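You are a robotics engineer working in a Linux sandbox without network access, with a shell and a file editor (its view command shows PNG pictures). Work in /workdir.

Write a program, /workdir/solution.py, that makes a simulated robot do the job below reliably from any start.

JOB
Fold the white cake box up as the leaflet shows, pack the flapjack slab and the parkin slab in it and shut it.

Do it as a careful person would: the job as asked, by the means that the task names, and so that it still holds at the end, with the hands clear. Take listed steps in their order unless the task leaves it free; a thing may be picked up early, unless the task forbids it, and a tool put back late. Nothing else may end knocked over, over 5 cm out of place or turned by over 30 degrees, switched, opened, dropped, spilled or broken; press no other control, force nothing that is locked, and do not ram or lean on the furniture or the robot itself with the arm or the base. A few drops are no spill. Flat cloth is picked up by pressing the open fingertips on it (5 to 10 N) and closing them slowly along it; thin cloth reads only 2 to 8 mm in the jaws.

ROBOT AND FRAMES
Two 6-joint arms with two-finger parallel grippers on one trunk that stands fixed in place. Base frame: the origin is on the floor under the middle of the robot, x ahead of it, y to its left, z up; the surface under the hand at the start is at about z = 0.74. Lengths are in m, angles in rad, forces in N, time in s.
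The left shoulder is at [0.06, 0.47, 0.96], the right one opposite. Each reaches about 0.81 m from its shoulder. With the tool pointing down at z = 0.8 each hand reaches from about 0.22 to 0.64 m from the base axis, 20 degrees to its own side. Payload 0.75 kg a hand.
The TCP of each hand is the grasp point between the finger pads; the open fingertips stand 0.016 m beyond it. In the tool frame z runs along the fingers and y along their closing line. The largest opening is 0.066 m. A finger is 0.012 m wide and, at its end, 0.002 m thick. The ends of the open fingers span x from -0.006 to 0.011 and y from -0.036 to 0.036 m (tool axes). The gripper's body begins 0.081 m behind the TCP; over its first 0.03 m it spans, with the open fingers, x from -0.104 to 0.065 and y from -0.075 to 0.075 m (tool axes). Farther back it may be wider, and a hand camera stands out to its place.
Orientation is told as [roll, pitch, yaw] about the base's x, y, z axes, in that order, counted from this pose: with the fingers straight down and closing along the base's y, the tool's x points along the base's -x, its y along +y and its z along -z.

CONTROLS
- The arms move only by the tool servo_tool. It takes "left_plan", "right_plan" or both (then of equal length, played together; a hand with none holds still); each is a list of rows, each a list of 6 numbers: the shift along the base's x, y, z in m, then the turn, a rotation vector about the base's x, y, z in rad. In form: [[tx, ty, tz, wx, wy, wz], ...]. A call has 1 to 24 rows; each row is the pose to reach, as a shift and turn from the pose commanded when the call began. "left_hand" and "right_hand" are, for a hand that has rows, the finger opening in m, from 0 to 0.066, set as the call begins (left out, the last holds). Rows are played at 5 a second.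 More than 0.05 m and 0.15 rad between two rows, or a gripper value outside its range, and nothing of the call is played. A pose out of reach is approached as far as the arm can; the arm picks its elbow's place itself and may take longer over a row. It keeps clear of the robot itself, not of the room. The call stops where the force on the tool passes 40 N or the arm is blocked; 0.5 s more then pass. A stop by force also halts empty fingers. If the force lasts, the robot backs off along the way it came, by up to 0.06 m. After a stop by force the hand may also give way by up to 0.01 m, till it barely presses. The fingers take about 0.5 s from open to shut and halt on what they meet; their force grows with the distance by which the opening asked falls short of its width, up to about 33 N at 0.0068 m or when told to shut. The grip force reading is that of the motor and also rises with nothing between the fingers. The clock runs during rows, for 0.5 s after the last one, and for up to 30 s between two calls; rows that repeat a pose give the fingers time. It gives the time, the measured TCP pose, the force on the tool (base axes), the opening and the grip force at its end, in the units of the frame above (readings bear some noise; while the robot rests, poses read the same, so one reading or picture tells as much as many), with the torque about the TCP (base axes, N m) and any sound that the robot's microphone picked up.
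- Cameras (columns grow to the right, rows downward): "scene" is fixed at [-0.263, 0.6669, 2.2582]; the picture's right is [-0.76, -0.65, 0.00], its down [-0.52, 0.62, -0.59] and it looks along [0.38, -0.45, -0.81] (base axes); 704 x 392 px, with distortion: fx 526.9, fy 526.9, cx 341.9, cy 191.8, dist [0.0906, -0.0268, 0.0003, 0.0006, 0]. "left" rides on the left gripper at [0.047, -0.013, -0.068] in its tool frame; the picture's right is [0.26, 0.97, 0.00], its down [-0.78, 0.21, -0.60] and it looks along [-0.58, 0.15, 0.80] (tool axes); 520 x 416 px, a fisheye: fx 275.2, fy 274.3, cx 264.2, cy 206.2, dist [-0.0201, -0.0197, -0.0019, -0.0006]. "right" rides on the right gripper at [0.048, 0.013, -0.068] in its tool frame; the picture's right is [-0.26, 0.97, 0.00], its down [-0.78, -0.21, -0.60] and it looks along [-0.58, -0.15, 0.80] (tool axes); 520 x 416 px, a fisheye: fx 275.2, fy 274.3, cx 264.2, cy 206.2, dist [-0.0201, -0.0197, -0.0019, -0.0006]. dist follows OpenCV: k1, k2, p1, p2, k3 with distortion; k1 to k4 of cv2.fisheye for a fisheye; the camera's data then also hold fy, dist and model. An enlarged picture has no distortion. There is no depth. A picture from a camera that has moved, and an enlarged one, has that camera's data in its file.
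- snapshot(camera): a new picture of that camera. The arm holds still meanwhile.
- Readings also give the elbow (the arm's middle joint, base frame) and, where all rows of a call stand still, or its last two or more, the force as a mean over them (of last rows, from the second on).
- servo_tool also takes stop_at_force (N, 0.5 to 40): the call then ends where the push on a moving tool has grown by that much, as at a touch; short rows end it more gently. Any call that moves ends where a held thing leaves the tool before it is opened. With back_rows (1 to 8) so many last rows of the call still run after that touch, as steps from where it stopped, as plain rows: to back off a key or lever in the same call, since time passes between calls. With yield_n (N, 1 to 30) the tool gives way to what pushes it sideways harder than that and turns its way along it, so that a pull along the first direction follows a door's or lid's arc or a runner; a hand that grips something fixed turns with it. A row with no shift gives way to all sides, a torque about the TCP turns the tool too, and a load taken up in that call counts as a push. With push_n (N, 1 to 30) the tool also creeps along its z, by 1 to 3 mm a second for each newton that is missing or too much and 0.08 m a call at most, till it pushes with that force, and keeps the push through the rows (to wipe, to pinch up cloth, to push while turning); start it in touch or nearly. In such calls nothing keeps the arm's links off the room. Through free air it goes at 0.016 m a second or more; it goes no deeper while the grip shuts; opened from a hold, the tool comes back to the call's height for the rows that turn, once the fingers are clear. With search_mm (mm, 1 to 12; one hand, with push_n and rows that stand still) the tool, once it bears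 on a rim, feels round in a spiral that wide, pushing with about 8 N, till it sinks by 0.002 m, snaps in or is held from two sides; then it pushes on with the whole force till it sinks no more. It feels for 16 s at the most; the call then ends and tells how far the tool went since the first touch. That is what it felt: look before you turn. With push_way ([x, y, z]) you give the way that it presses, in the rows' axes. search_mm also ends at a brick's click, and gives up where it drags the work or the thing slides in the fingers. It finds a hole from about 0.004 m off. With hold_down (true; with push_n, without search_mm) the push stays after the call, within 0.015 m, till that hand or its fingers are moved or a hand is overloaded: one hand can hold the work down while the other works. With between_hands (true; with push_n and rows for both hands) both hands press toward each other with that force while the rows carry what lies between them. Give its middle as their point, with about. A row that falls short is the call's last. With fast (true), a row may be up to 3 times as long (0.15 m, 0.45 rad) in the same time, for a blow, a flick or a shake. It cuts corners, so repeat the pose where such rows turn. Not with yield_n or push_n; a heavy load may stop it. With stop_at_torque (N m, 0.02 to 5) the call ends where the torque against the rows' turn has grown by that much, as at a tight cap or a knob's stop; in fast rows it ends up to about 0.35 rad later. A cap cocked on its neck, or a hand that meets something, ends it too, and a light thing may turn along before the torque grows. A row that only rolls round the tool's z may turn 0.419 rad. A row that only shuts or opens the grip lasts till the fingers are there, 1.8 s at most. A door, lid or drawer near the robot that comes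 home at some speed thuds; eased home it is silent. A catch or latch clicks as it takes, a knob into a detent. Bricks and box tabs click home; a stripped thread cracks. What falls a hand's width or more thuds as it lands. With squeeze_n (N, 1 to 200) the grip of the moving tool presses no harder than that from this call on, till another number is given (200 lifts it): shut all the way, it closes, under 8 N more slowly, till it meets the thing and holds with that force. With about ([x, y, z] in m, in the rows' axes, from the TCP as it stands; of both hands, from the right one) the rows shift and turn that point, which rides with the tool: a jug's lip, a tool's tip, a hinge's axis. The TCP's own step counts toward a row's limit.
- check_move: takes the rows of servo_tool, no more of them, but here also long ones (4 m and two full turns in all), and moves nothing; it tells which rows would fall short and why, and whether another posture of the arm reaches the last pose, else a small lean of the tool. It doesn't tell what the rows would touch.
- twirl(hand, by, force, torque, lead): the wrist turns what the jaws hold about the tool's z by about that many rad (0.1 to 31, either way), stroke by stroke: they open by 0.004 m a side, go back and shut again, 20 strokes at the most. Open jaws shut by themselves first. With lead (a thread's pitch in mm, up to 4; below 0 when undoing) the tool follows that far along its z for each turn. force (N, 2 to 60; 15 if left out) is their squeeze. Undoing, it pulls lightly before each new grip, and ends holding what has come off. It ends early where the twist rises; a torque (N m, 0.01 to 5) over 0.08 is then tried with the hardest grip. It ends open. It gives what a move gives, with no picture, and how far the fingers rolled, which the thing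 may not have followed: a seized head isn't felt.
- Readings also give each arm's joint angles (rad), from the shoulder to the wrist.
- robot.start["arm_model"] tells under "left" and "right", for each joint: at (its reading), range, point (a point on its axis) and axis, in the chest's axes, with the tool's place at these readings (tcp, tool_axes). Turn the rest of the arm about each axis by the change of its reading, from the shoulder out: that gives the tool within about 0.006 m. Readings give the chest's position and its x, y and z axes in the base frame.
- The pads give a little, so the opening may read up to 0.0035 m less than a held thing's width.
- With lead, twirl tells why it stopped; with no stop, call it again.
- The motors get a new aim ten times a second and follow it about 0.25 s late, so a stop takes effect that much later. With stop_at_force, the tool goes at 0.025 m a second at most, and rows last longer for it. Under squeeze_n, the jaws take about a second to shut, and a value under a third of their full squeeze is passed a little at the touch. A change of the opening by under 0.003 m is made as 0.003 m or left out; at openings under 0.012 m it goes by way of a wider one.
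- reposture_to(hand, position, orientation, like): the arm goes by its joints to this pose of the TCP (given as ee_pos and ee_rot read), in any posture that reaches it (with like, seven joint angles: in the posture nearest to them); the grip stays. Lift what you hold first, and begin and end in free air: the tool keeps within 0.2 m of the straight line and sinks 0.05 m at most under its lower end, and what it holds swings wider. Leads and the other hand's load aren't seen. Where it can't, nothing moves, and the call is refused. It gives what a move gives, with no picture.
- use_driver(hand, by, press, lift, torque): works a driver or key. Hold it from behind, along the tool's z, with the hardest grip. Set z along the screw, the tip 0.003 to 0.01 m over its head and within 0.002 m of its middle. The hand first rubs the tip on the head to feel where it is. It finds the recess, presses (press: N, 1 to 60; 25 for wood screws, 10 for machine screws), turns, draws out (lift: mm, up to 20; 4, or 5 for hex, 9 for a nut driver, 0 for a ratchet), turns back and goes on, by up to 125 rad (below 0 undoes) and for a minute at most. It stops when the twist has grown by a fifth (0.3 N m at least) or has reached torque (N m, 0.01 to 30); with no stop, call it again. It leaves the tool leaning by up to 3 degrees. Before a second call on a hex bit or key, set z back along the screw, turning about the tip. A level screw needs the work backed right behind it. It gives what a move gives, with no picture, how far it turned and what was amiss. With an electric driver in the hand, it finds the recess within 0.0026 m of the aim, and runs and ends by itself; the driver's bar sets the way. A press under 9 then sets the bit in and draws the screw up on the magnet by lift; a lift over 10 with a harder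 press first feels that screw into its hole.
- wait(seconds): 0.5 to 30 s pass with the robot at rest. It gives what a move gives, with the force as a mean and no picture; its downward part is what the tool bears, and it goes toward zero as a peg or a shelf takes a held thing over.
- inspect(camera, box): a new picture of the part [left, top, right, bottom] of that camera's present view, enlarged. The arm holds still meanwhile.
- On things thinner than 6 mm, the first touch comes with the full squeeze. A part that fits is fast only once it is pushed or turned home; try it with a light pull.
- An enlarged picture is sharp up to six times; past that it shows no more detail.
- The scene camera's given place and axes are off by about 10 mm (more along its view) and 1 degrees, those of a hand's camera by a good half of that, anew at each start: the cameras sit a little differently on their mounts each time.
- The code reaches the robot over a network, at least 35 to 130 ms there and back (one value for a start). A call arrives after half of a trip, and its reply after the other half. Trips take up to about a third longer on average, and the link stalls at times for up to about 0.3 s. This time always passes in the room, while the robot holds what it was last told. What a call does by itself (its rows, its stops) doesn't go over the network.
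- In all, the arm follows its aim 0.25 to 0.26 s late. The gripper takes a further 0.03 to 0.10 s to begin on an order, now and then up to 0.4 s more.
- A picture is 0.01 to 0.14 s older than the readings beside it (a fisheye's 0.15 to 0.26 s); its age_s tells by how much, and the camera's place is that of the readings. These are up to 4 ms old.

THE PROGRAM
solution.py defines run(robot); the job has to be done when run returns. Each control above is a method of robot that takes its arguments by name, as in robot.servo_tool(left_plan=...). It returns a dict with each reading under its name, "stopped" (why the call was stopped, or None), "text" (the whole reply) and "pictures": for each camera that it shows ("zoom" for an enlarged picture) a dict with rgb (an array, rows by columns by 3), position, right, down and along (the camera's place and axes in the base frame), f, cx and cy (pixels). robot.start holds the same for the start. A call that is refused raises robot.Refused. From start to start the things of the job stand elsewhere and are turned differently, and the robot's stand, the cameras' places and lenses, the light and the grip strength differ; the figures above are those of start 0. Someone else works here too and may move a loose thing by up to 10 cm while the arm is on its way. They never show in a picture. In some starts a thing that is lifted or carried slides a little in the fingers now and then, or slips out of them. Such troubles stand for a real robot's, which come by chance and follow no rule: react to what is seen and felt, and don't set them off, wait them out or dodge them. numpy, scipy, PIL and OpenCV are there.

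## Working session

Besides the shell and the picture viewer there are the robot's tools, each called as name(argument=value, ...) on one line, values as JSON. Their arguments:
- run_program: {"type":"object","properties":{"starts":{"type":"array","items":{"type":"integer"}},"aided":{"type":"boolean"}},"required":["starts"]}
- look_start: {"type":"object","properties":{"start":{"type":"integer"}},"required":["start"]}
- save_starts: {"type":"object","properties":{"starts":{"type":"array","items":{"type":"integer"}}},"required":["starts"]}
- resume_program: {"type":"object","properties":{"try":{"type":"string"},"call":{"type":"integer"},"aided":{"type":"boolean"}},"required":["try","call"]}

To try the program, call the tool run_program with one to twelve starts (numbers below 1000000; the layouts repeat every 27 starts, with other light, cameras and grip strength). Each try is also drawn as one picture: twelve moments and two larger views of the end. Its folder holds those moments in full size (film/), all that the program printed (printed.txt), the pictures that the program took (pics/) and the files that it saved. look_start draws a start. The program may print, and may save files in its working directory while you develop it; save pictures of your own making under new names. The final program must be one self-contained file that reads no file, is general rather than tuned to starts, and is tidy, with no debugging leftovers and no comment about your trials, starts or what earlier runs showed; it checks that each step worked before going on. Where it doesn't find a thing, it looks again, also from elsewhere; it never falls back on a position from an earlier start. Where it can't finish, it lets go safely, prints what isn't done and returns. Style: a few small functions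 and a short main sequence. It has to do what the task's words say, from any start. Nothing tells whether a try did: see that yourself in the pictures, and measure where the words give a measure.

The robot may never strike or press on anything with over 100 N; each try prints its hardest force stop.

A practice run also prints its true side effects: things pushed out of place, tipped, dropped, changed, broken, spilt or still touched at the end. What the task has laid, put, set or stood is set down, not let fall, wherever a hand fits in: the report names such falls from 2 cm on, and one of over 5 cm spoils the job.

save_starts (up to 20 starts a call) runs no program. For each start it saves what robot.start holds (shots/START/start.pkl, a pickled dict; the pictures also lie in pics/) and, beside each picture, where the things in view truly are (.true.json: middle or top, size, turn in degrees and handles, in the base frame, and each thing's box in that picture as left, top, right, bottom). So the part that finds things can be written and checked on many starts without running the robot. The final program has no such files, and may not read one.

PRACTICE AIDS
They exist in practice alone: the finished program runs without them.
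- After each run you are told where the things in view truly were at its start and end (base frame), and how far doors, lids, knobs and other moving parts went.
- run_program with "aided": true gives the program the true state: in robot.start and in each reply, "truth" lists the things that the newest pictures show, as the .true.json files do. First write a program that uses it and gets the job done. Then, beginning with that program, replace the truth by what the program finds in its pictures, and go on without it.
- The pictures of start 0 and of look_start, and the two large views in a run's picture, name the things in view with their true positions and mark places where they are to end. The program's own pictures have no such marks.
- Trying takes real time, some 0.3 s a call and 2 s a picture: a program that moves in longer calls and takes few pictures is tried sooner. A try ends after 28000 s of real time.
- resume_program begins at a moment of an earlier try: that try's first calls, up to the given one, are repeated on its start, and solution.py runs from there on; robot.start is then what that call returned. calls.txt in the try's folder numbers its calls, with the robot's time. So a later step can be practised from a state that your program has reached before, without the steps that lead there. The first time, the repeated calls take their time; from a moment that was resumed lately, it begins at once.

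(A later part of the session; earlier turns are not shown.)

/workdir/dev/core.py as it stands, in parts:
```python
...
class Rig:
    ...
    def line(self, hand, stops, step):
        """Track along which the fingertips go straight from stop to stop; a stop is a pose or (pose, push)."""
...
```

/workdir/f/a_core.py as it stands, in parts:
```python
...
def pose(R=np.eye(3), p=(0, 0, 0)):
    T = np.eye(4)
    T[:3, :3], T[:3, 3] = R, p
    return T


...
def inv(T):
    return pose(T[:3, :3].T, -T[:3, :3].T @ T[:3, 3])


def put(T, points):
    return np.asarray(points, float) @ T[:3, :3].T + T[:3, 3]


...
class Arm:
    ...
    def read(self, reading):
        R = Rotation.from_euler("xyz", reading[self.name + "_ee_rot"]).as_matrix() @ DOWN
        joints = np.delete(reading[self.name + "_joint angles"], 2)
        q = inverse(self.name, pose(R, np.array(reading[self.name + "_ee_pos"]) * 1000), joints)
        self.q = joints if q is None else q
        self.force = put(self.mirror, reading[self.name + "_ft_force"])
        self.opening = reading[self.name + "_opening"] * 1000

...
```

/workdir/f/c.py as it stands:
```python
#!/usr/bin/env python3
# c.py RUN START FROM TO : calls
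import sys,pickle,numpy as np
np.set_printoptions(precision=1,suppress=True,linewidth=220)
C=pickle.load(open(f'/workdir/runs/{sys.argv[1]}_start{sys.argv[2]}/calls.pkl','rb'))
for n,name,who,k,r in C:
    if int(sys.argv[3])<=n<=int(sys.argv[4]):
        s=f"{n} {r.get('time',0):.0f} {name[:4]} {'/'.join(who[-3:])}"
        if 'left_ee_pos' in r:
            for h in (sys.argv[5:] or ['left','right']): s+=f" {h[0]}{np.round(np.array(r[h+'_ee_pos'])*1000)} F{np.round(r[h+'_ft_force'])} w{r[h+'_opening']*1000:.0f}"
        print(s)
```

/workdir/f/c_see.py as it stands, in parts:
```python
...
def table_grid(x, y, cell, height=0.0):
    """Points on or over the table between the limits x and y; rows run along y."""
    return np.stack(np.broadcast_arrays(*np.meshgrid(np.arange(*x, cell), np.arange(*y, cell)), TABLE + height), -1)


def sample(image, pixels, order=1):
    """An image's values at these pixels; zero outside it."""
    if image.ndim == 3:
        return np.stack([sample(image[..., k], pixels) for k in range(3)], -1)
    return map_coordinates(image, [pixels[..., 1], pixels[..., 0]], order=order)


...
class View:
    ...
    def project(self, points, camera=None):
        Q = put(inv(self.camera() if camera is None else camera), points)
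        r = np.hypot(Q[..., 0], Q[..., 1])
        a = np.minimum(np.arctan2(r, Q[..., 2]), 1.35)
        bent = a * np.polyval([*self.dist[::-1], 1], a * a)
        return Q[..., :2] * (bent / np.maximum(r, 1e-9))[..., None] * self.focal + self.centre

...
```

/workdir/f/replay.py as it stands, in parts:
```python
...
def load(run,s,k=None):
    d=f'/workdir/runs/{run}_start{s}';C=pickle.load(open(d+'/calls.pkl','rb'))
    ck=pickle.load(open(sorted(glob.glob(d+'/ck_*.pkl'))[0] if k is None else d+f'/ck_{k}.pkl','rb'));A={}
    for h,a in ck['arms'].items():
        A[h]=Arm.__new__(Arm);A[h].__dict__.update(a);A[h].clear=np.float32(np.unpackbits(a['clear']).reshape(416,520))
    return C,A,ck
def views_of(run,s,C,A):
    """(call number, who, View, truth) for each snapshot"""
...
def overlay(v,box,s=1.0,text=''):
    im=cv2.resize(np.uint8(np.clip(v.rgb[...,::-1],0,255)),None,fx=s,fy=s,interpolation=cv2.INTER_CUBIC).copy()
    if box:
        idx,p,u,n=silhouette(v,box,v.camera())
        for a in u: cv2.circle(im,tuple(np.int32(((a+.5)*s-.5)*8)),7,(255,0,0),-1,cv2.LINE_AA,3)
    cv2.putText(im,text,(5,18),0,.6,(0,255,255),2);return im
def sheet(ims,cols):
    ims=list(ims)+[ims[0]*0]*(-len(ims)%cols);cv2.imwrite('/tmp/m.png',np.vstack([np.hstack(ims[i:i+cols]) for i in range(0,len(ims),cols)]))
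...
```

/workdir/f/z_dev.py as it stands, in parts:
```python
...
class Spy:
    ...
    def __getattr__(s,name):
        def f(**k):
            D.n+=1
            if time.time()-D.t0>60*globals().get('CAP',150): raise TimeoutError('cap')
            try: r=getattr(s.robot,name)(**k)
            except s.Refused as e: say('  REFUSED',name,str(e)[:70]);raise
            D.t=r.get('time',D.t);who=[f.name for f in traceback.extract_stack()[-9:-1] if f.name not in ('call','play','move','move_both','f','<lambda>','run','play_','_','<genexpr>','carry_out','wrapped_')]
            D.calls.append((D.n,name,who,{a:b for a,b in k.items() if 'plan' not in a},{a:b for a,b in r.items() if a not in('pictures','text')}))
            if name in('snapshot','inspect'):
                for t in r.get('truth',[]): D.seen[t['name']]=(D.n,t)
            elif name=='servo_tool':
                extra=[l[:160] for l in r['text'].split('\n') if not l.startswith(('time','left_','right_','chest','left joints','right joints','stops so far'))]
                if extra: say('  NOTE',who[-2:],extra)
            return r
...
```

```bash
cd /workdir/f; cat > /tmp/a.py <<'E'
exec(open('/workdir/f/replay.py').read())
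C,A,ck=load('055',11,13)
V=views_of('055',11,C,A)
ims=[overlay(v,None,1.0,str(n)) for n,who,v,t in V if n in (624,628,630,632,634,636,638,640,642)]
sheet(ims,3)
for n,who,v,t in V:
    if n in (632,634,636,638,640,642,647,648):
        print(n,[(x['name'][15:],x.get('now')) for x in t if 'now' in x])
print([x for x in V[-1][3]][:4])
E
python3 /tmp/a.py; cat ../dev/lid.py | head -80; ls ../runs/051_start11 ../runs/050_start11; tail -20 ../runs/051_start11/log.txt
```

```text
632 [('wall top', 89.1), ('lid', 84.4), ('lid flap', 98.6), ('front wall', 89.4), ('inner wall', 90.2), ('right front ear', 89.6), ('left front ear', 89.6), ('left lid wing', 95.2), ('back wall', 90.1), ('left side', 89.2), ('right lid wing', 95.6), ('left back ear', 89.7)]
634 [('wall top', 89.1), ('lid', 90.5), ('lid flap', 95.6), ('front wall', 89.4), ('inner wall', 90.0), ('right front ear', 89.6), ('left front ear', 89.6), ('left lid wing', 95.1), ('back wall', 87.3), ('left side', 89.2), ('right lid wing', 95.6), ('left back ear', 89.4)]
636 [('lid', 91.5), ('wall top', 89.1), ('front wall', 89.4), ('lid flap', 87.9), ('inner wall', 90.0), ('right front ear', 89.6), ('left lid wing', 95.1), ('left front ear', 89.6), ('back wall', 87.3), ('left side', 89.2), ('right lid wing', 95.5), ('left back ear', 89.4)]
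638 [('lid', 92.0), ('wall top', 89.1), ('front wall', 89.4), ('inner wall', 90.0), ('lid flap', 88.3), ('left lid wing', 95.1), ('right front ear', 89.6), ('back wall', 90.7), ('left front ear', 89.6), ('left side', 89.6), ('right lid wing', 95.5), ('left back ear', 93.6)]
640 [('lid', 92.0), ('wall top', 89.1), ('front wall', 89.4), ('inner wall', 90.0), ('lid flap', 88.2), ('right front ear', 89.6), ('left lid wing', 95.1), ('left front ear', 89.6), ('left side', 89.6), ('back wall', 90.0), ('right lid wing', 95.5), ('left back ear', 89.6)]
642 [('wall top', 89.1), ('lid', 63.9), ('lid flap', 83.3), ('front wall', 89.4), ('inner wall', 90.0), ('right front ear', 89.6), ('left front ear', 89.6), ('left lid wing', 95.1), ('right lid wing', 95.5), ('left side', 89.6), ('back wall', 82.7), ('right side', 89.6)]
647 [('lid', 54.7), ('wall top', 89.1), ('lid flap', 83.2), ('front wall', 89.4), ('inner wall', 90.0), ('right front ear', 89.6), ('left lid wing', 95.1), ('left front ear', 89.6), ('right lid wing', 95.4), ('back wall', 51.3), ('left back ear', 86.8), ('right back ear', 86.8)]
648 [('lid', 54.7), ('wall top', 89.1), ('lid flap', 83.2), ('front wall', 89.4), ('inner wall', 90.0), ('right front ear', 89.6), ('left lid wing', 95.1), ('left front ear', 89.6), ('right lid wing', 95.4), ('back wall', 51.3), ('left back ear', 86.8), ('right back ear', 86.8)]
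[{'name': 'white cake box', 'centre': [0.343, -0.038, 0.741], 'size': [0.163, 0.153, 0.003], 'yaw': -2.0, 'tilt': 0, 'foot_top_z': [0.74, 0.743]}, {'name': 'flapjack slab', 'centre': [0.375, -0.044, 0.753], 'size': [0.11, 0.05, 0.02], 'yaw': 87.0, 'tilt': 0, 'foot_top_z': [0.743, 0.763]}, {'name': 'white cake box inside', 'top': [0.343, -0.036, 0.743], 'size': [0.136, 0.116], 'yaw': -2.0}, {'name': 'parkin slab', 'centre': [0.308, -0.041, 0.753], 'size': [0.11, 0.05, 0.02], 'yaw': 88.0, 'tilt': 0, 'foot_top_z': [0.743, 0.763]}]
def lid_stop(box, wall, lid, force, y=248, tilt=45, gap=0):
    frame = box.changed(angles={"back wall": wall, "lid": lid}).place("lid")
    R = box.pose[:3, :3] @ lean(-90, tilt, 90)
    side = np.sign(R[:, 1] @ -box.pose[:3, 1])
    if wall + lid < 69:
        point = put(frame, (0, 269, -gap)) + 20 * unit(R @ vec(0, -0.42 * side, 1))
    else:
        point = put(frame, (0, y, -gap))
    corner = min((vec(3.4, s * 1.8, 15) for s in (-1, 1)), key=lambda c: -(R @ c) @ frame[:3, 2])
    return tool_at(point, R, corner), frame[:3, 2] * force
def shoehorn(box, y=-70, z=51):
    R = box.pose[:3, :3] @ lean(90, 42, 90)
    return tool_at(put(box.pose, (0, y, z)), R, min((vec(3.4, s * 1.8, 15) for s in (-1, 1)), key=lambda c: (R @ c)[2]))
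def clamp(box, depth=4, opening=17, tilt=42):
    """The tilted fingers astride the front wall's top; the upper one's back leads the flap in."""
    R = box.pose[:3, :3] @ lean(90, tilt, 90)
    return tool_at(put(box.pose, (0, -68.3, 51)), R, vec(3.4, opening / 2 * np.sign(R[2, 1]), 15 - depth))
../runs/050_start11:
calls.txt
ck_l83.pkl
film
film.png
log.pkl
pics
printed.txt
solution.py

../runs/051_start11:
calls.txt
ck_far.pkl
ck_near.pkl
film
film.png
log.pkl
pics
printed.txt
solution.pytail: cannot open '../runs/051_start11/log.txt' for reading: No such file or directory
```

View /tmp/m.png

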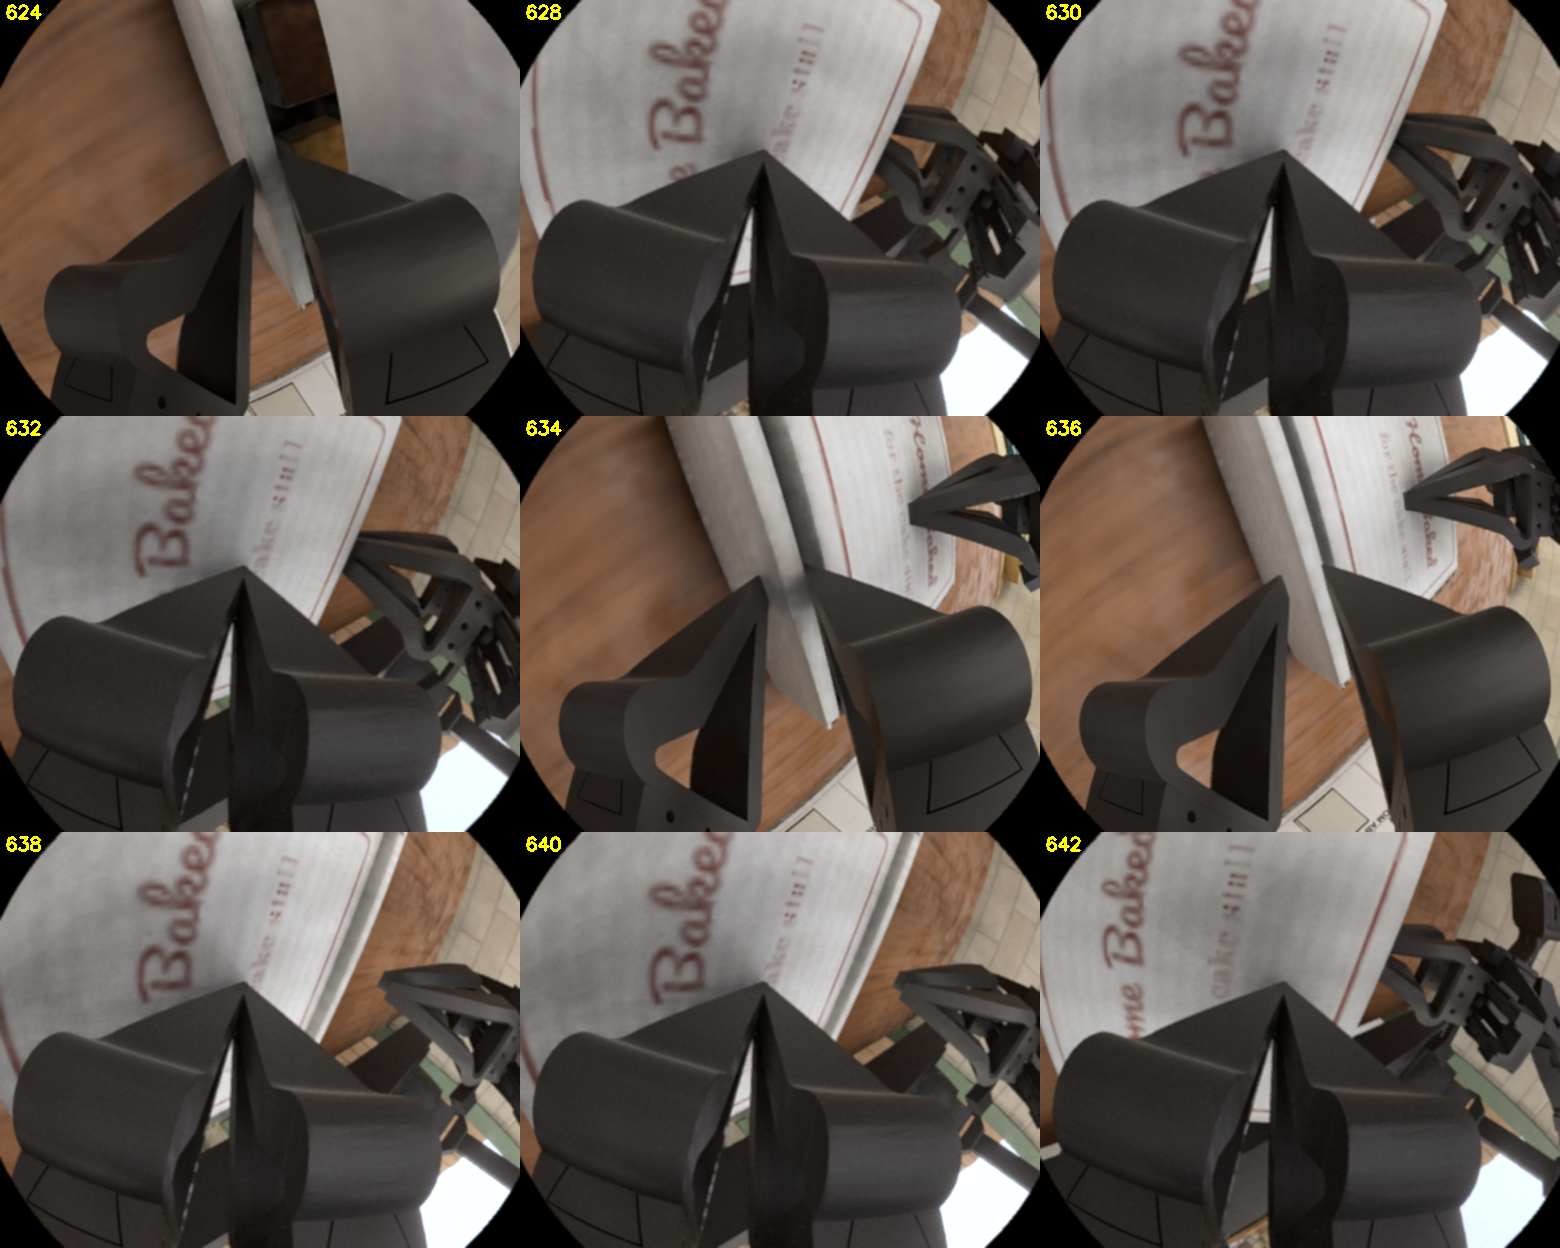

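```bash
cd /workdir/runs; for r in 047 048 049 050; do echo "== $r"; tail -32 ${r}_start11/printed.txt | cut -c1-230; done
```

```text
== 047
    567 clamp r [ -0.2 -71.8  42.6] off [-0.2  0.1  0.2] F [-1.3 -1.6  1.4] M [-0.13, -0.02, -0.09] w 13.6 9.7
570 clamp |  | [334.1 -19.    0. ] [0. 0. 0.]
    570 clamp r [ -0.1 -72.9  42.4] off [-0.   0.2  0.1] F [-3.6 -2.   5.7] M [-0.05, -0.05, -0.06] w 13.4 10.0
CHECKPOINT clamp 570
Traceback (most recent call last):
  File "solution.py", line 988, in run
    try: f(rig)
         ~^^^^^
  File "solution.py", line 1074, in run
    come(rig,BACK,[L(36,0,0,gap=10),L(90,90,0,225,30)],SHUT,back=10,up=40)
    ~~~~^^^^^^^^^^^^^^^^^^^^^^^^^^^^^^^^^^^^^^^^^^^^^^^^^^^^^^^^^^^^^^^^^^
  File "solution.py", line 642, in come
    rig.posture(hand, above, wrist_for(rig.arms[hand], [above, backed(T, back)] + poses))
    ~~~~~~~~~~~^^^^^^^^^^^^^^^^^^^^^^^^^^^^^^^^^^^^^^^^^^^^^^^^^^^^^^^^^^^^^^^^^^^^^^^^^^
  File "solution.py", line 314, in posture
    self.call("reposture_to", hand=hand, position=list(goal[:3, 3] / 1000), like=list(np.insert(q, 2, 0)),
    ~~~~~~~~~^^^^^^^^^^^^^^^^^^^^^^^^^^^^^^^^^^^^^^^^^^^^^^^^^^^^^^^^^^^^^^^^^^^^^^^^^^^^^^^^^^^^^^^^^^^^^
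  File "solution.py", line 246, in call
    reply = getattr(self.robot, control)(**arguments)
  File "solution.py", line 951, in f
    s.n+=1;r=getattr(s.robot,name)(**k);s.last=r
             ~~~~~~~~~~~~~~~~~~~~~^^^^^
Refused: it found no way there; nothing moved
== 048
Traceback (most recent call last):
  File "solution.py", line 999, in run
    try: f(rig)
         ~^^^^^
  File "solution.py", line 1083, in run
    come(rig,BACK,[L(36,0,0,gap=10),L(90,90,0,225,30)],SHUT,back=10,up=40)
    ~~~~^^^^^^^^^^^^^^^^^^^^^^^^^^^^^^^^^^^^^^^^^^^^^^^^^^^^^^^^^^^^^^^^^^
  File "solution.py", line 655, in come
    rig.reach(hand, T, step=8)
    ~~~~~~~~~^^^^^^^^^^^^^^^^^
  File "solution.py", line 349, in reach
    self.settle(hand, poses[-1], within)
    ~~~~~~~~~~~^^^^^^^^^^^^^^^^^^^^^^^^^
  File "solution.py", line 340, in settle
    raise Failed(f"the {hand} hand has met something on its way")
<run_path>.Failed: the left hand has met something on its way
== 049
581 up | Rb=89 back=85 lid=6 Lb=89 | [334.4 -18.8   0. ] [0.  0.  0.2]
    581 up l [ -0.6  80.3 171.1] off [-0.6  1.2 -0.6] F [-3.3  4.5  0.5] M [-0.04, -0.07, 0.0] w 0.0 0.1
584 45 | back=90 lid=44 | [334.4 -18.6   0. ] [0.  0.  0.3]
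    584 45 l [ -0.1   2.7 124.4] off [ 0.2  2.1 -3.2] F [-3.4  5.7  1.4] M [-0.04, 0.01, -0.02] w 0.0 0.6
CHECKPOINT l45 584
587 60 | lid=60 | [334.4 -18.6   0. ] [0.  0.  0.4]
    587 60 l [ -0.1 -12.2 100.6] off [ 0.2  1.8 -3.1] F [-3.2  4.4  2.1] M [-0.07, -0.07, 0.04] w 0.0 0.0
590 68 | lid=62 | [337.1 -20.7   0. ] [ 0.   0.  -0.2]
    590 68 l [ -0.1 -13.9  96.1] off [2.9 4.6 5.3] F [-8.3 17.4 17.5] M [0.19, 0.19, -0.28] w 0.1 1.8
== 050
588 60 | lid=61 | [334.4 -18.6   0. ] [0.  0.  0.3]
    588 60 l [-2.4  0.6 92.4] off [-2.4  0.3 -3.5] F [ 0.3 -1.5  3.8] M [0.01, 0.05, -0.05] w 0.0 0.0
591 tilt 33 | flap=83 | [334.6 -18.7   0. ] [0.  0.  0.2]
    591 tilt 33 r [ -0.2 -73.1  43.4] off [-0.1 -1.3  0.7] F [-3.3 -3.7  4. ] M [0.07, 0.01, 0.02] w 11.4 12.2
594 tilt 24 | flap=93 | [334.9 -19.2   0. ] [0. 0. 0.]
    594 tilt 24 r [ -0.2 -73.1  44.2] off [-0.  -0.6  0.8] F [-3.3 -4.3  7.5] M [0.04, 0.02, -0.05] w 10.2 15.9
597 66 | lid=67 flap=99 | [334.9 -19.1   0. ] [0. 0. 0.]
    597 66 l [-1.7 -2.4 83. ] off [-1.2  1.1 -4.8] F [-2.8  5.7  5.5] M [-0.01, 0.01, 0.04] w 0.0 0.0
600 72 | lid=74 flap=100 | [334.9 -19.2   0. ] [0. 0. 0.]
    600 72 l [-1.9 -3.8 73. ] off [-1.4  3.1 -6.3] F [-2.3  4.6  6.2] M [-0.02, 0.05, -0.08] w 0.0 0.1
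603 78 | back=89 lid=86 flap=97 | [334.9 -19.2   0. ] [0. 0. 0.]
    603 78 l [-2.2 -4.5 59.1] off [ -1.7   4.9 -11.4] F [-2.2  4.6  3.7] M [0.0, 0.07, -0.02] w 0.0 0.1
606 83 | back=88 lid=92 flap=88 | [334.9 -19.2   0. ] [0. 0. 0.]
    606 83 l [-2.2 -5.3 52. ] off [ -1.8   5.4 -11.1] F [-2.   3.   3.9] M [0.02, 0.08, -0.03] w 0.0 0.1
    606 horn r [ -0.1 -73.1  44.3] off [ 0.1 -0.5  0.9] F [-2.7 -4.5  7.1] M None w 10.2 None
CHECKPOINT l83 606
610 out | lid=93 flap=86 | [334.8 -18.3   0. ] [0.  0.  0.1]
    610 out l [-2.3 -6.2 50.7] off [ -1.9   5.4 -12.4] F [-0.4  2.1  2.6] M [0.01, 0.02, -0.01] w 0.0 0.1
613 home | back=91 lid=92 flap=88 Lb=93 | [335.  -18.8   0. ] [0.  0.  0.1]
    613 home l [-2.1 -8.8 47.4] off [-1.5  3.2 -5. ] F [-4.9  8.2 17.5] M [-0.1, -0.22, 0.13] w 0.0 0.0
618 off | back=87 flap=87 | [335.6 -20.1   0. ] [0.  0.  0.3]
622 shut | R=90 Rf=90? Rb=90? front=89 top=88 inner=91 back=87 lid=93 Rw=88? flap=87 L=90 Lf=90? Lb=89 Lw=90 | [335.5 -20.1   0. ] [0.  0.  0.4]
```

```bash
cd /workdir; ls pics | head; ls shots | head -30; cat start0/pics/000_scene.json; cat runs/055_start21/calls.txt | sed -n '676,715p' | cut -c1-150 | tr '\n' ';'
```

```text
0
1
10
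11
12
13
14
15
16
17
18
19
2
20
21
22
23
24
25
26
3
4
5
6
7
8
9
{"position": [-0.263, 0.6669, 2.2582], "right": [-0.7618, -0.6478, 0.0], "down": [-0.5239, 0.6161, -0.5881], "along": [0.381, -0.448, -0.8088], "f": 526.9, "cx": 341.9, "cy": 191.8, "fy": 526.9, "dist": [0.0906, -0.0268, 0.0003, 0.0006, 0], "model": "radial", "age_s": 0.033}676 1209.4 s snapshot;677 1210.9 s servo_tool;678 1211.0 s snapshot;679 1212.6 s servo_tool;680 1212.7 s snapshot;681 1214.4 s servo_tool;682 1216.0 s servo_tool;683 1217.4 s servo_tool;684 1219.8 s servo_tool;685 1223.4 s reposture_to;686 1224.8 s servo_tool;687 1226.2 s servo_tool;688 1228.3 s servo_tool;689 1230.0 s reposture_to;690 1230.1 s snapshot;691 1230.2 s snapshot;692 1235.5 s servo_tool;693 1235.6 s snapshot;694 1238.2 s servo_tool;695 1238.3 s snapshot;696 1241.9 s servo_tool;697 1244.7 s servo_tool;698 1244.8 s snapshot;699 1247.4 s servo_tool;700 1247.5 s snapshot;701 1251.0 s servo_tool;702 1258.4 s servo_tool;703 1258.5 s snapshot;704 1261.2 s servo_tool;705 1261.3 s snapshot;706 1264.9 s servo_tool;707 1267.7 s servo_tool;708 1267.8 s snapshot;709 1270.4 s servo_tool;710 1270.5 s snapshot;711 1274.1 s servo_tool;
```

```bash
cd /workdir/f; cat > /tmp/a.py <<'E'
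exec(open('/workdir/f/replay.py').read())
C,A,ck=load('055',21,13)
for n,name,who,k,r in C:
    if name=='snapshot' and n>=670:
        print(n,r.get('time'),{''.join(w[0] for w in x['name'][15:].split()):x.get('now') for x in r.get('truth',[]) if 'now' in x})
V=views_of('055',21,C,A)
print([n for n,*_ in V][-20:])
ims=[overlay(v,None,1.0,str(n)) for n,who,v,t in V if n in (674,678,680,690,691,693,695,698,700)]
sheet(ims,3)
E
python3 /tmp/a.py; ls ../runs/055_start21/film | head -30; ./c.py 055 21 670 690
```

```text
670 None {'wt': 89.1, 'l': 60.4, 'fw': 89.4, 'iw': 90.0, 'lf': 93.1, 'lfe': 89.6, 'rfe': 89.6, 'rlw': 93.5, 'llw': 97.3, 'bw': 89.5, 'rs': 89.2, 'rbe': 89.5}
672 None {'wt': 89.1, 'l': 65.8, 'fw': 89.4, 'iw': 90.0, 'lf': 99.0, 'lfe': 89.6, 'rfe': 89.6, 'rlw': 93.5, 'llw': 97.3, 'bw': 90.5, 'rs': 89.2, 'rbe': 90.0}
674 None {'wt': 90.2, 'l': 65.8, 'fw': 89.5, 'iw': 90.0, 'lf': 99.6, 'lfe': 89.6, 'rfe': 89.6, 'rlw': 93.5, 'llw': 97.3, 'bw': 90.7, 'rs': 89.2, 'rbe': 92.9}
676 None {'wt': 90.4, 'lf': 99.8, 'l': 81.7, 'fw': 89.5, 'iw': 90.0, 'lfe': 89.6, 'rfe': 89.6, 'rlw': 93.5, 'bw': 89.6, 'rs': 89.2, 'llw': 97.3, 'rbe': 89.6}
678 None {'wt': 90.4, 'lf': 99.9, 'l': 81.5, 'fw': 89.5, 'iw': 90.0, 'lfe': 89.6, 'rfe': 89.6, 'rlw': 93.5, 'rs': 89.2, 'bw': 89.8, 'llw': 97.3, 'rbe': 89.6}
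680 None {'wt': 90.4, 'l': 87.2, 'lf': 104.5, 'fw': 89.4, 'iw': 88.8, 'lfe': 89.6, 'rfe': 89.6, 'rlw': 93.5, 'rs': 89.2, 'bw': 88.9, 'llw': 97.3, 'rbe': 89.5}
690 None {'wt': 90.4, 'fw': 89.4, 'lfe': 89.6, 'iw': 88.8, 'lf': 86.8, 'rfe': 89.6, 'bw': 87.4, 'l': 92.8, 'rbe': 89.4, 'lbe': 89.4, 'llw': 97.2, 'ls': 89.3}
691 None {'wt': 90.4, 'fw': 89.4, 'lfe': 89.6, 'iw': 88.8, 'lf': 86.8, 'rfe': 89.6, 'bw': 87.4, 'l': 92.8, 'rbe': 89.4, 'lbe': 89.4, 'llw': 97.2, 'ls': 89.3}
693 None {'bw': 87.4, 'rbe': 89.4, 'lbe': 89.4, 'l': 92.8, 'rlw': 93.5, 'llw': 97.2, 'rs': 89.3, 'ls': 89.3, 'wt': 90.4, 'lf': 86.8, 'fw': 89.4, 'lfe': 89.6}
695 None {'rbe': 89.4, 'bw': 87.4, 'wt': 90.4, 'lbe': 89.4, 'fw': 89.4, 'lfe': 89.6, 'iw': 88.8, 'lf': 86.8, 'rfe': 89.6, 'l': 92.8, 'rlw': 93.5, 'rs': 89.3}
698 None {'wt': 90.4, 'lf': 86.8, 'fw': 89.4, 'iw': 88.8, 'l': 92.8, 'lfe': 89.6, 'rfe': 89.6, 'llw': 97.2, 'rlw': 93.5, 'ls': 89.3, 'rs': 89.3, 'bw': 87.4}
700 None {'wt': 90.4, 'fw': 89.4, 'rfe': 89.6, 'lf': 86.8, 'iw': 88.8, 'lfe': 89.6, 'l': 92.8, 'rlw': 93.5, 'rs': 89.3, 'llw': 97.2, 'ls': 89.3, 'bw': 87.4}
703 None {'bw': 87.4, 'rbe': 89.4, 'lbe': 89.4, 'l': 92.8, 'rlw': 93.5, 'llw': 97.2, 'rs': 89.3, 'ls': 89.3, 'wt': 90.4, 'lf': 86.8, 'fw': 89.4, 'iw': 88.8}
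705 None {'rbe': 89.4, 'bw': 87.4, 'wt': 90.4, 'lbe': 89.4, 'fw': 89.4, 'lfe': 89.6, 'iw': 88.8, 'lf': 86.8, 'l': 92.8, 'rfe': 89.6, 'rlw': 93.5, 'rs': 89.3}
708 None {'wt': 90.4, 'lf': 86.8, 'fw': 89.4, 'iw': 88.8, 'l': 92.8, 'lfe': 89.6, 'rfe': 89.6, 'llw': 97.2, 'rlw': 93.5, 'ls': 89.3, 'rs': 89.3, 'bw': 87.4}
710 None {'wt': 90.4, 'fw': 89.4, 'rfe': 89.6, 'lf': 86.8, 'iw': 88.8, 'lfe': 89.6, 'l': 92.8, 'rlw': 93.5, 'rs': 89.3, 'llw': 97.2, 'ls': 89.3, 'bw': 87.4}
[662, 664, 666, 668, 670, 672, 674, 676, 678, 680, 690, 691, 693, 695, 698, 700, 703, 705, 708, 710]
00_0s.png
01_45s.png
02_97s.png
03_157s.png
04_223s.png
05_310s.png
06_431s.png
07_601s.png
08_785s.png
09_971s.png
10_1135s.png
11_1274s.png
670 0 snap shut_lid/picture
671 1206 serv shut_lid l[338. 105. 799.] F[-2.  3.  5.] w11 r[312.  19. 833.] F[-2. -6.  5.] w0
672 0 snap shut_lid/picture
673 1208 serv shut_lid l[340. 108. 798.] F[-2.  6.  8.] w11 r[314.  22. 833.] F[ -8. -17.  17.] w0
674 0 snap shut_lid/picture
675 1209 serv shut_lid l[340. 108. 798.] F[-2.  5.  7.] w11 r[314.  22. 811.] F[-1. -4.  3.] w0
676 0 snap shut_lid/picture
677 1211 serv shut_lid l[340. 108. 798.] F[-2.  6.  7.] w11 r[314.  23. 811.] F[ -6. -13.  15.] w0
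678 0 snap shut_lid/picture
679 1213 serv shut_lid l[343. 109. 795.] F[-0.  3.  4.] w16 r[314.  23. 805.] F[-1. -4.  5.] w0
680 0 snap shut_lid/picture
681 1214 serv shut_lid l[339. 116. 810.] F[-0.  0.  0.] w15 r[313.  24. 803.] F[-1. -1. -0.] w0
682 1216 serv let_go/leave l[339. 116. 810.] F[-2.  1.  0.] w15 r[314.  25. 804.] F[-0.  0. -1.] w12
683 1217 serv let_go/leave l[339. 116. 810.] F[-1.  1.  1.] w15 r[314.  -1. 838.] F[ 3.  4. -3.] w12
684 1220 serv let_go/park/swing l[339. 116. 810.] F[-0.  1. -1.] w15 r[ 318.    5. 1028.] F[-1. -2. -3.] w66
685 1223 repo park/posture/rejoint l[339. 116. 810.] F[-0.  1.  1.] w15 r[ 333. -341. 1035.] F[5. 2. 1.] w66
686 1225 serv let_go/leave l[339. 116. 810.] F[-1.  2. -4.] w27 r[ 332. -341. 1035.] F[4. 1. 2.] w66
687 1226 serv let_go/leave l[343. 138. 849.] F[ 4. -3. -3.] w27 r[ 332. -341. 1035.] F[4. 2. 0.] w66
688 1228 serv let_go/park/swing l[354. 130. 997.] F[-2.  1. -3.] w66 r[ 332. -341. 1035.] F[4. 2. 0.] w66
689 1230 repo park/posture/rejoint l[ 339.  335. 1038.] F[-0. -1. -3.] w66 r[ 332. -341. 1035.] F[2. 1. 1.] w66
690 0 snap <module>/look/picture
```

View /tmp/m.png

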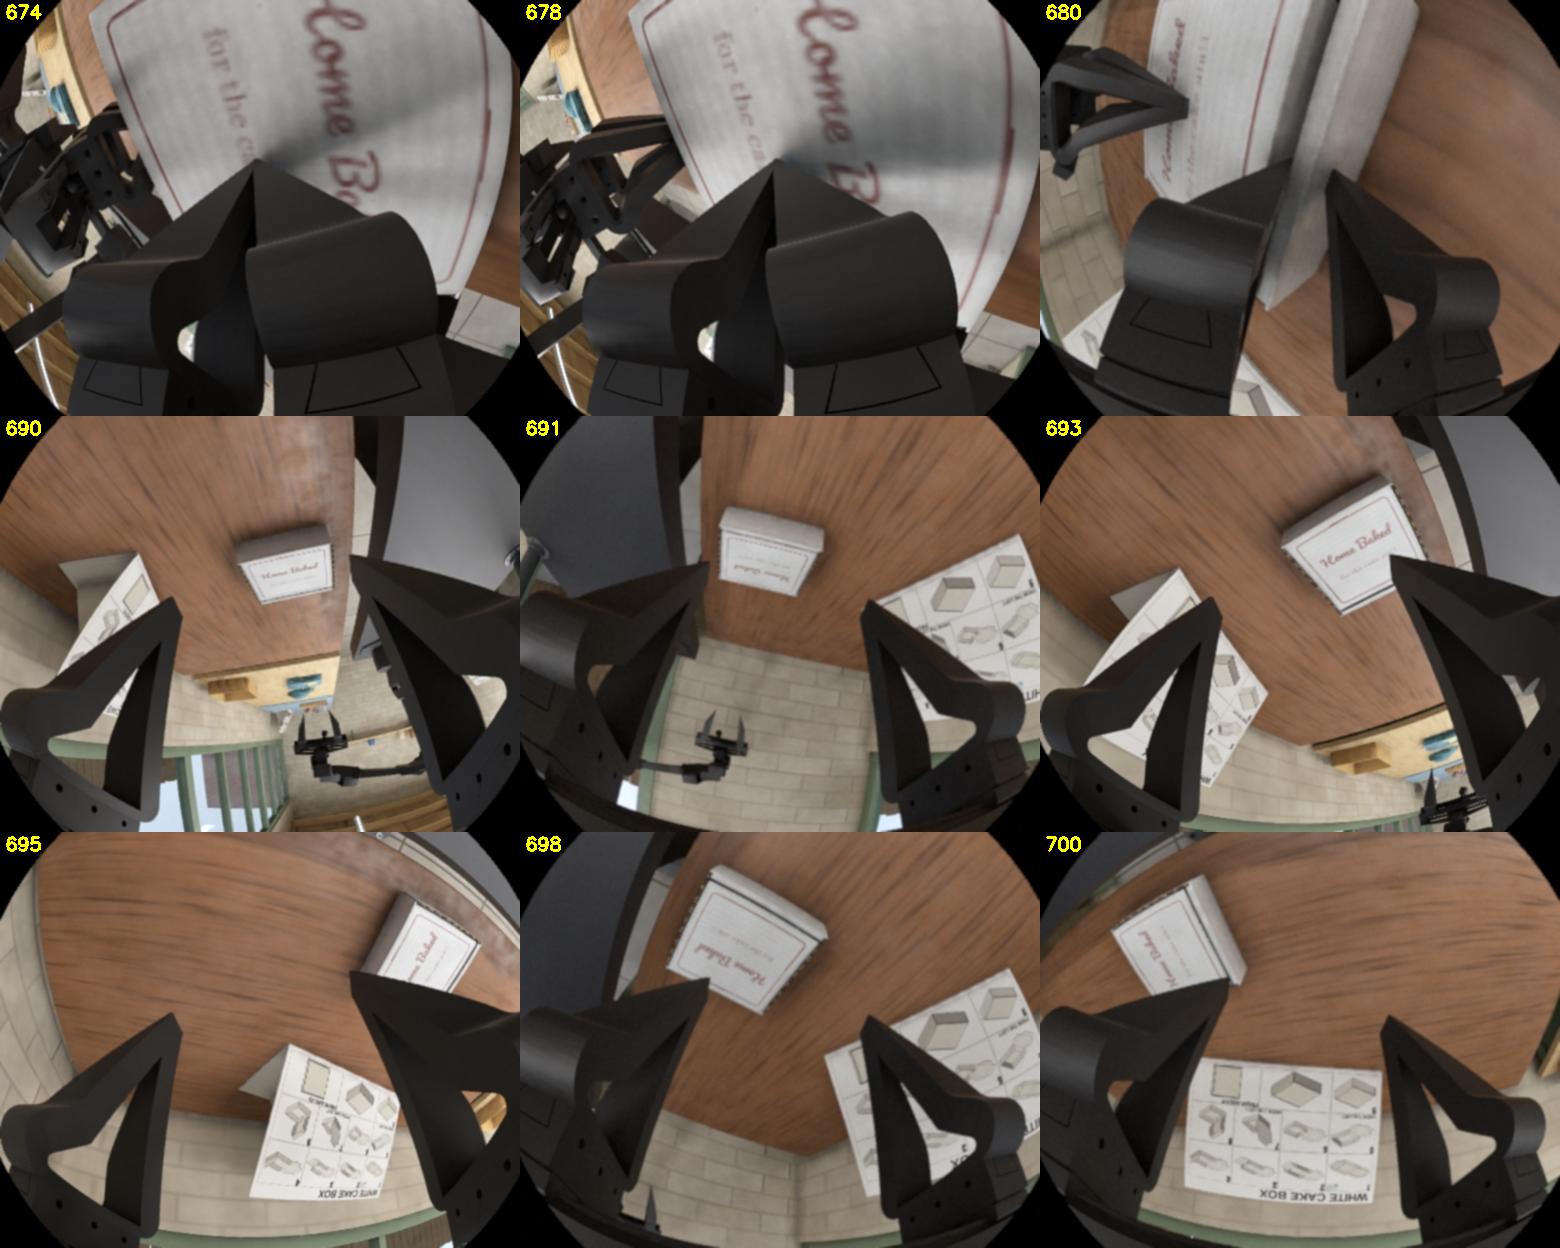

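```bash
cd /workdir/f; cat dry.py; cat > /tmp/a.py <<'E'
exec(open('/workdir/f/replay.py').read())
ims=[]
for s in range(27):
    st=pickle.load(open(f'/workdir/shots/{s}/start.pkl','rb'));d=st['pictures']['scene']
    T=pose(np.array([d['right'],d['down'],d['along']]).T,np.array(d['position'])*1000)
    G=table_grid((100,700),(-500,500),2.5);Q=put(inv(T),G).reshape(-1,3)
    K=np.array([[d['f'],0,d['cx']],[0,d['fy'],d['cy']],[0,0,1.]])
    u=cv2.projectPoints(Q,np.zeros(3),np.zeros(3),K,np.array(d['dist'],float))[0].reshape(G.shape[:2]+(2,))
    im=np.uint8(sample(np.float32(d['rgb']),u))[...,::-1].copy()
    for x in (200,250,300): cv2.line(im,(int((x-100)/2.5),0),(int((x-100)/2.5),400),(0,255,0) if x!=250 else (255,255,0),1)
    cv2.putText(im,str(s),(190,20),0,.7,(0,255,255),2);ims.append(im)
sheet(ims,9)
E
python3 /tmp/a.py
```

```text
import sys,glob,json,pickle
for m in ('a_core','b_box','c_see','d_moves','e_steps','g_main'): exec(open(f'/workdir/f/{m}.py').read())
from scipy.spatial import cKDTree
np.set_printoptions(precision=0,suppress=True,linewidth=220)
_s=open('/workdir/dev/chk.py').read();exec(_s[_s.index('def cuboid'):_s.index('LIM=')])
LIM=dict(reach=22,room=8,j5=12,table=12,plate=25,leaf=20,hands=25,card=8)
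REC=[];NOW=['',None]
Arm.lag=lambda s,*a:np.zeros(3)
def _play(s,tracks,grips=None,rest=False,**o):
    for h,g in (grips or {}).items(): s.arms[h].opening=g if g else s.arms[h].opening*0+3
    for k in range(min(map(len,tracks.values()))):
        for h,t in tracks.items(): a=s.arms[h];a.q=a.aim=t[k][:6];a.push=t[k][6:]
        REC.append((NOW[0],NOW[1],{h:(a.q,a.opening) for h,a in s.arms.items()},list(tracks)))
Rig.play=_play
def _rj(s,h,q): s.arms[h].q=s.arms[h].aim=q
Rig.rejoint=_rj;Rig.picture=lambda s,h:None;Rig.call=lambda s,*a,**k:None
refine=lambda b,*a:(b,1)
def look(rig,g,p=()):
    for h in HANDS: park(rig,h)
    NOW[1]=g[0] if not(len(g)>1 and g[0].angles['base']>15 and LAST[0] is False) else g[1];return NOW[1]
LAST=[None];_cb=carry_box
def carry_box(rig,box,spot,on_lid): LAST[0]=on_lid;NOW[1]=None;return _cb(rig,box,spot,on_lid)
SL={};_ms=move_slab
sight_slabs=lambda rig,names:dict(SL)
def find_slab(v,name,*a): return 1,SL[name].copy()
def move_slab(rig,hand,name,spot,goal,*a):
    global shut
    k=shut;shut=lambda *a:49;_ms(rig,hand,name,spot,goal,*a);shut=k;SL[name]=spot_of(goal)
class Fake:
    class Refused(Exception): pass
def report(foot=535,lim=LIM):
    W={}
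    for i,(tag,box,S,moving) in enumerate(REC):
        w=W.setdefault(tag,{});pts={}
        def low(k,v):
            if k not in w or v<w[k][0]: w[k]=(v,i)
        for h,(q,o) in S.items():
            T=forward(h,q);c=h[0].upper();B=put(T,BODY[h]);A=pts[h]=np.r_[B,put(T,fingers(o)),links(h,q)]
            if h not in moving: continue
            low(c+'reach',590-np.linalg.norm(put(T,(0,0,-HAND))-SHOULDER[h]));low(c+'room',np.degrees(joint_room(q)));low(c+'j5',abs(np.degrees(q[4])))
            low(c+'table',B[:,2].min()-TABLE);low(c+'plate',plate(A));P=A[(abs(A[:,1])<380)&(A[:,2]<1010)]
            if len(P) and 'clear' not in tag: low(c+'leaf',leaflet(P,foot))
        if i%2==0: low('hands',cKDTree(pts['left']).query(pts['right'])[0].min())
    return {t:' '.join(f'{k}={v:.0f}@{i}' for k,(v,i) in w.items() if v<lim.get(k,lim.get(k[1:]))) for t,w in W.items()}
def layout(s):
    D={}
    for f in glob.glob(f'/workdir/shots/{s}/**/*.true.json',recursive=True):
        j=json.load(open(f))
        for t in (j if isinstance(j,list) else j['things']):
            if 'yaw' in t and 'centre' in t: D[t['name']]=vec(t['centre'][0]*1000,t['centre'][1]*1000,t['yaw'])
    b=D['white cake box'];m=abs(b[2])>90
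    f=lambda p:vec(p[0],-p[1],(180-p[2]+180)%360-180) if m else p
    return f(b),{n:f(D[n]) for n in BANDS}
def dry(s,steps):
    REC.clear();F=Fake();F.start=pickle.load(open('/workdir/shots/11/start.pkl','rb'));rig=Rig(F);b,sl=layout(s);SL.update(sl);box=Box(b);LAST[0]=None
    for h in HANDS: rig.arms[h].force=np.zeros(3);_rj(rig,h,inverse(h,outpost(h,*PARK)))
    for what,*st in steps:
        NOW[0]=what
        try: box=carry_out(rig,box,*st)
        except Failed as e: print(s,what,'FAILED',e);break
    return report()
_lg=let_go
def let_go(rig):
    import traceback;print(traceback.format_exc().replace('File "<string>", ','')[-420:]);raise SystemExit
if __name__=='__main__':
    for t,r in dry(11,STEPS).items(): print(t,':',r)
    print(len(REC))
    for s in range(27):
        try: r=dry(s,[STEPS[0],('slide',lambda r,b:b,*STEPS[1][2:4],{},{})]);print(s,'|'.join(r.values()),end='; ')
        except SystemExit: print(s,'fail')
```

View /tmp/m.png

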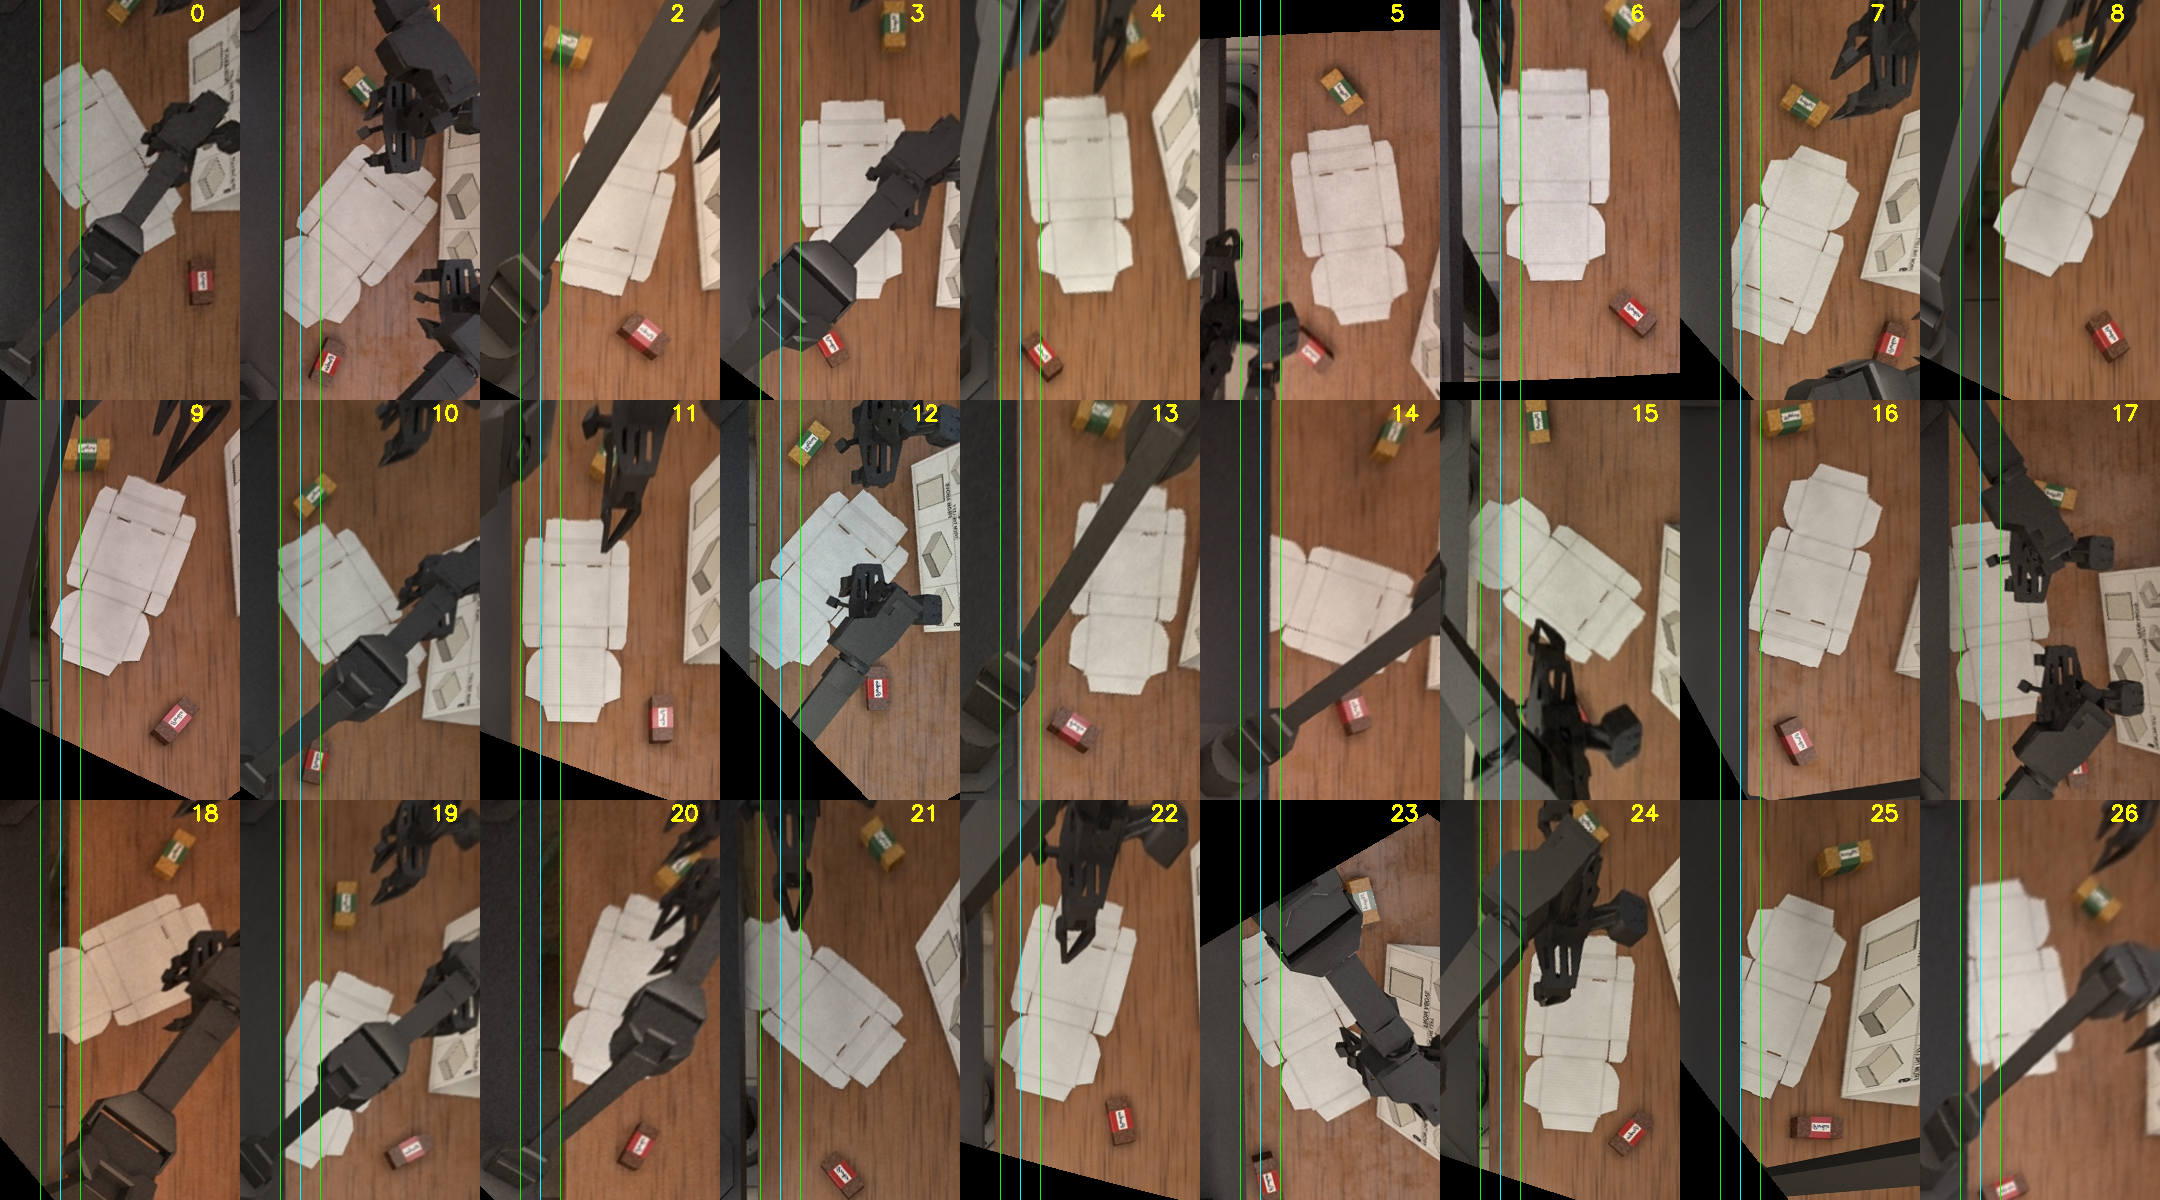

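```bash
cd /workdir/f; cat ../runs/055_start8/log.txt | cut -c1-200; cat > /tmp/a.py <<'E'
exec(open('/workdir/f/replay.py').read())
ims=[]
for s in (8,2,5,21):
    C,A,ck=load('055',s,0)
    V=views_of('055',s,C,A)
    for n,who,v,t in [V[0],V[1],V[8],V[9]]:
        G=table_grid((100,700),(-500,500),2.5)
        im=np.uint8(np.clip(sample(v.rgb,v.project(G)),0,255))[...,::-1].copy()
        for x in (200,250,300): cv2.line(im,(int((x-100)/2.5),0),(int((x-100)/2.5),400),(0,255,0) if x!=250 else (255,255,0),1)
        cv2.putText(im,f'{s}:{n}',(150,20),0,.7,(0,255,255),2);ims.append(im)
sheet(ims,8)
E
python3 /tmp/a.py; time python3 dry.py
```

```text
40 survey [ 475.7 -102.8   22.7]  [-2.4 -4.5 -0.7]
40 == 0 clearing the table t=82 min=4
46  slabs [550. 360.  58.] [ 470. -336.  160.]
90  slabs [454. 452.   0.] [ 446. -452.    2.]
92  look [ 476. -103.   23.] 0.88 err [ 0.4 -0.   0.1]
92 == 1 folding the far side t=193 min=9
110  look [343.  56.  25.] 0.61 err [-0.2 -0.6  0.1]
127  look [322.  67.  20.] 0.57 err [-0.  -0.3  0.1]
155   NOTE ['fold_edge', 'leave'] ['heard: thud, thud, thud']
179  FAILED Failed('the box cannot be made out') ['look']
201 GAVE UP Failed('the box cannot be made out') 
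clearing the table : 
folding the far side : 
folding the near side : hands=19@484
folding the near front ear : 
folding the far front ear : 
folding the front wall : 
folding the back ears : Lplate=22@1069
folding the back wall : 
folding the far wing : 
folding the near wing : 
folding the flap : 
locking the front wall's tabs : 
packing the slabs : 
shutting the lid : 
2230
0 |; 1 |; 2 |; 3 |; 4 |; 5 |Lleaf=-20@154; 6 |; 7 |; 8 |Rleaf=-11@159; 9 |Rleaf=14@153; 10 |; 11 |; 12 |; 13 |Rleaf=1@152 Lleaf=-21@149; 14 |Rleaf=-21@171; 15 |; 16 |; 17 |; 18 |; 19 |; 20 |Rleaf=2@157; 21 |; 22 |; 23 Lplate=24@20|; 24 |; 25 |; 26 |; 
real	0m18.103s
user	0m18.171s
sys	0m0.124s
```

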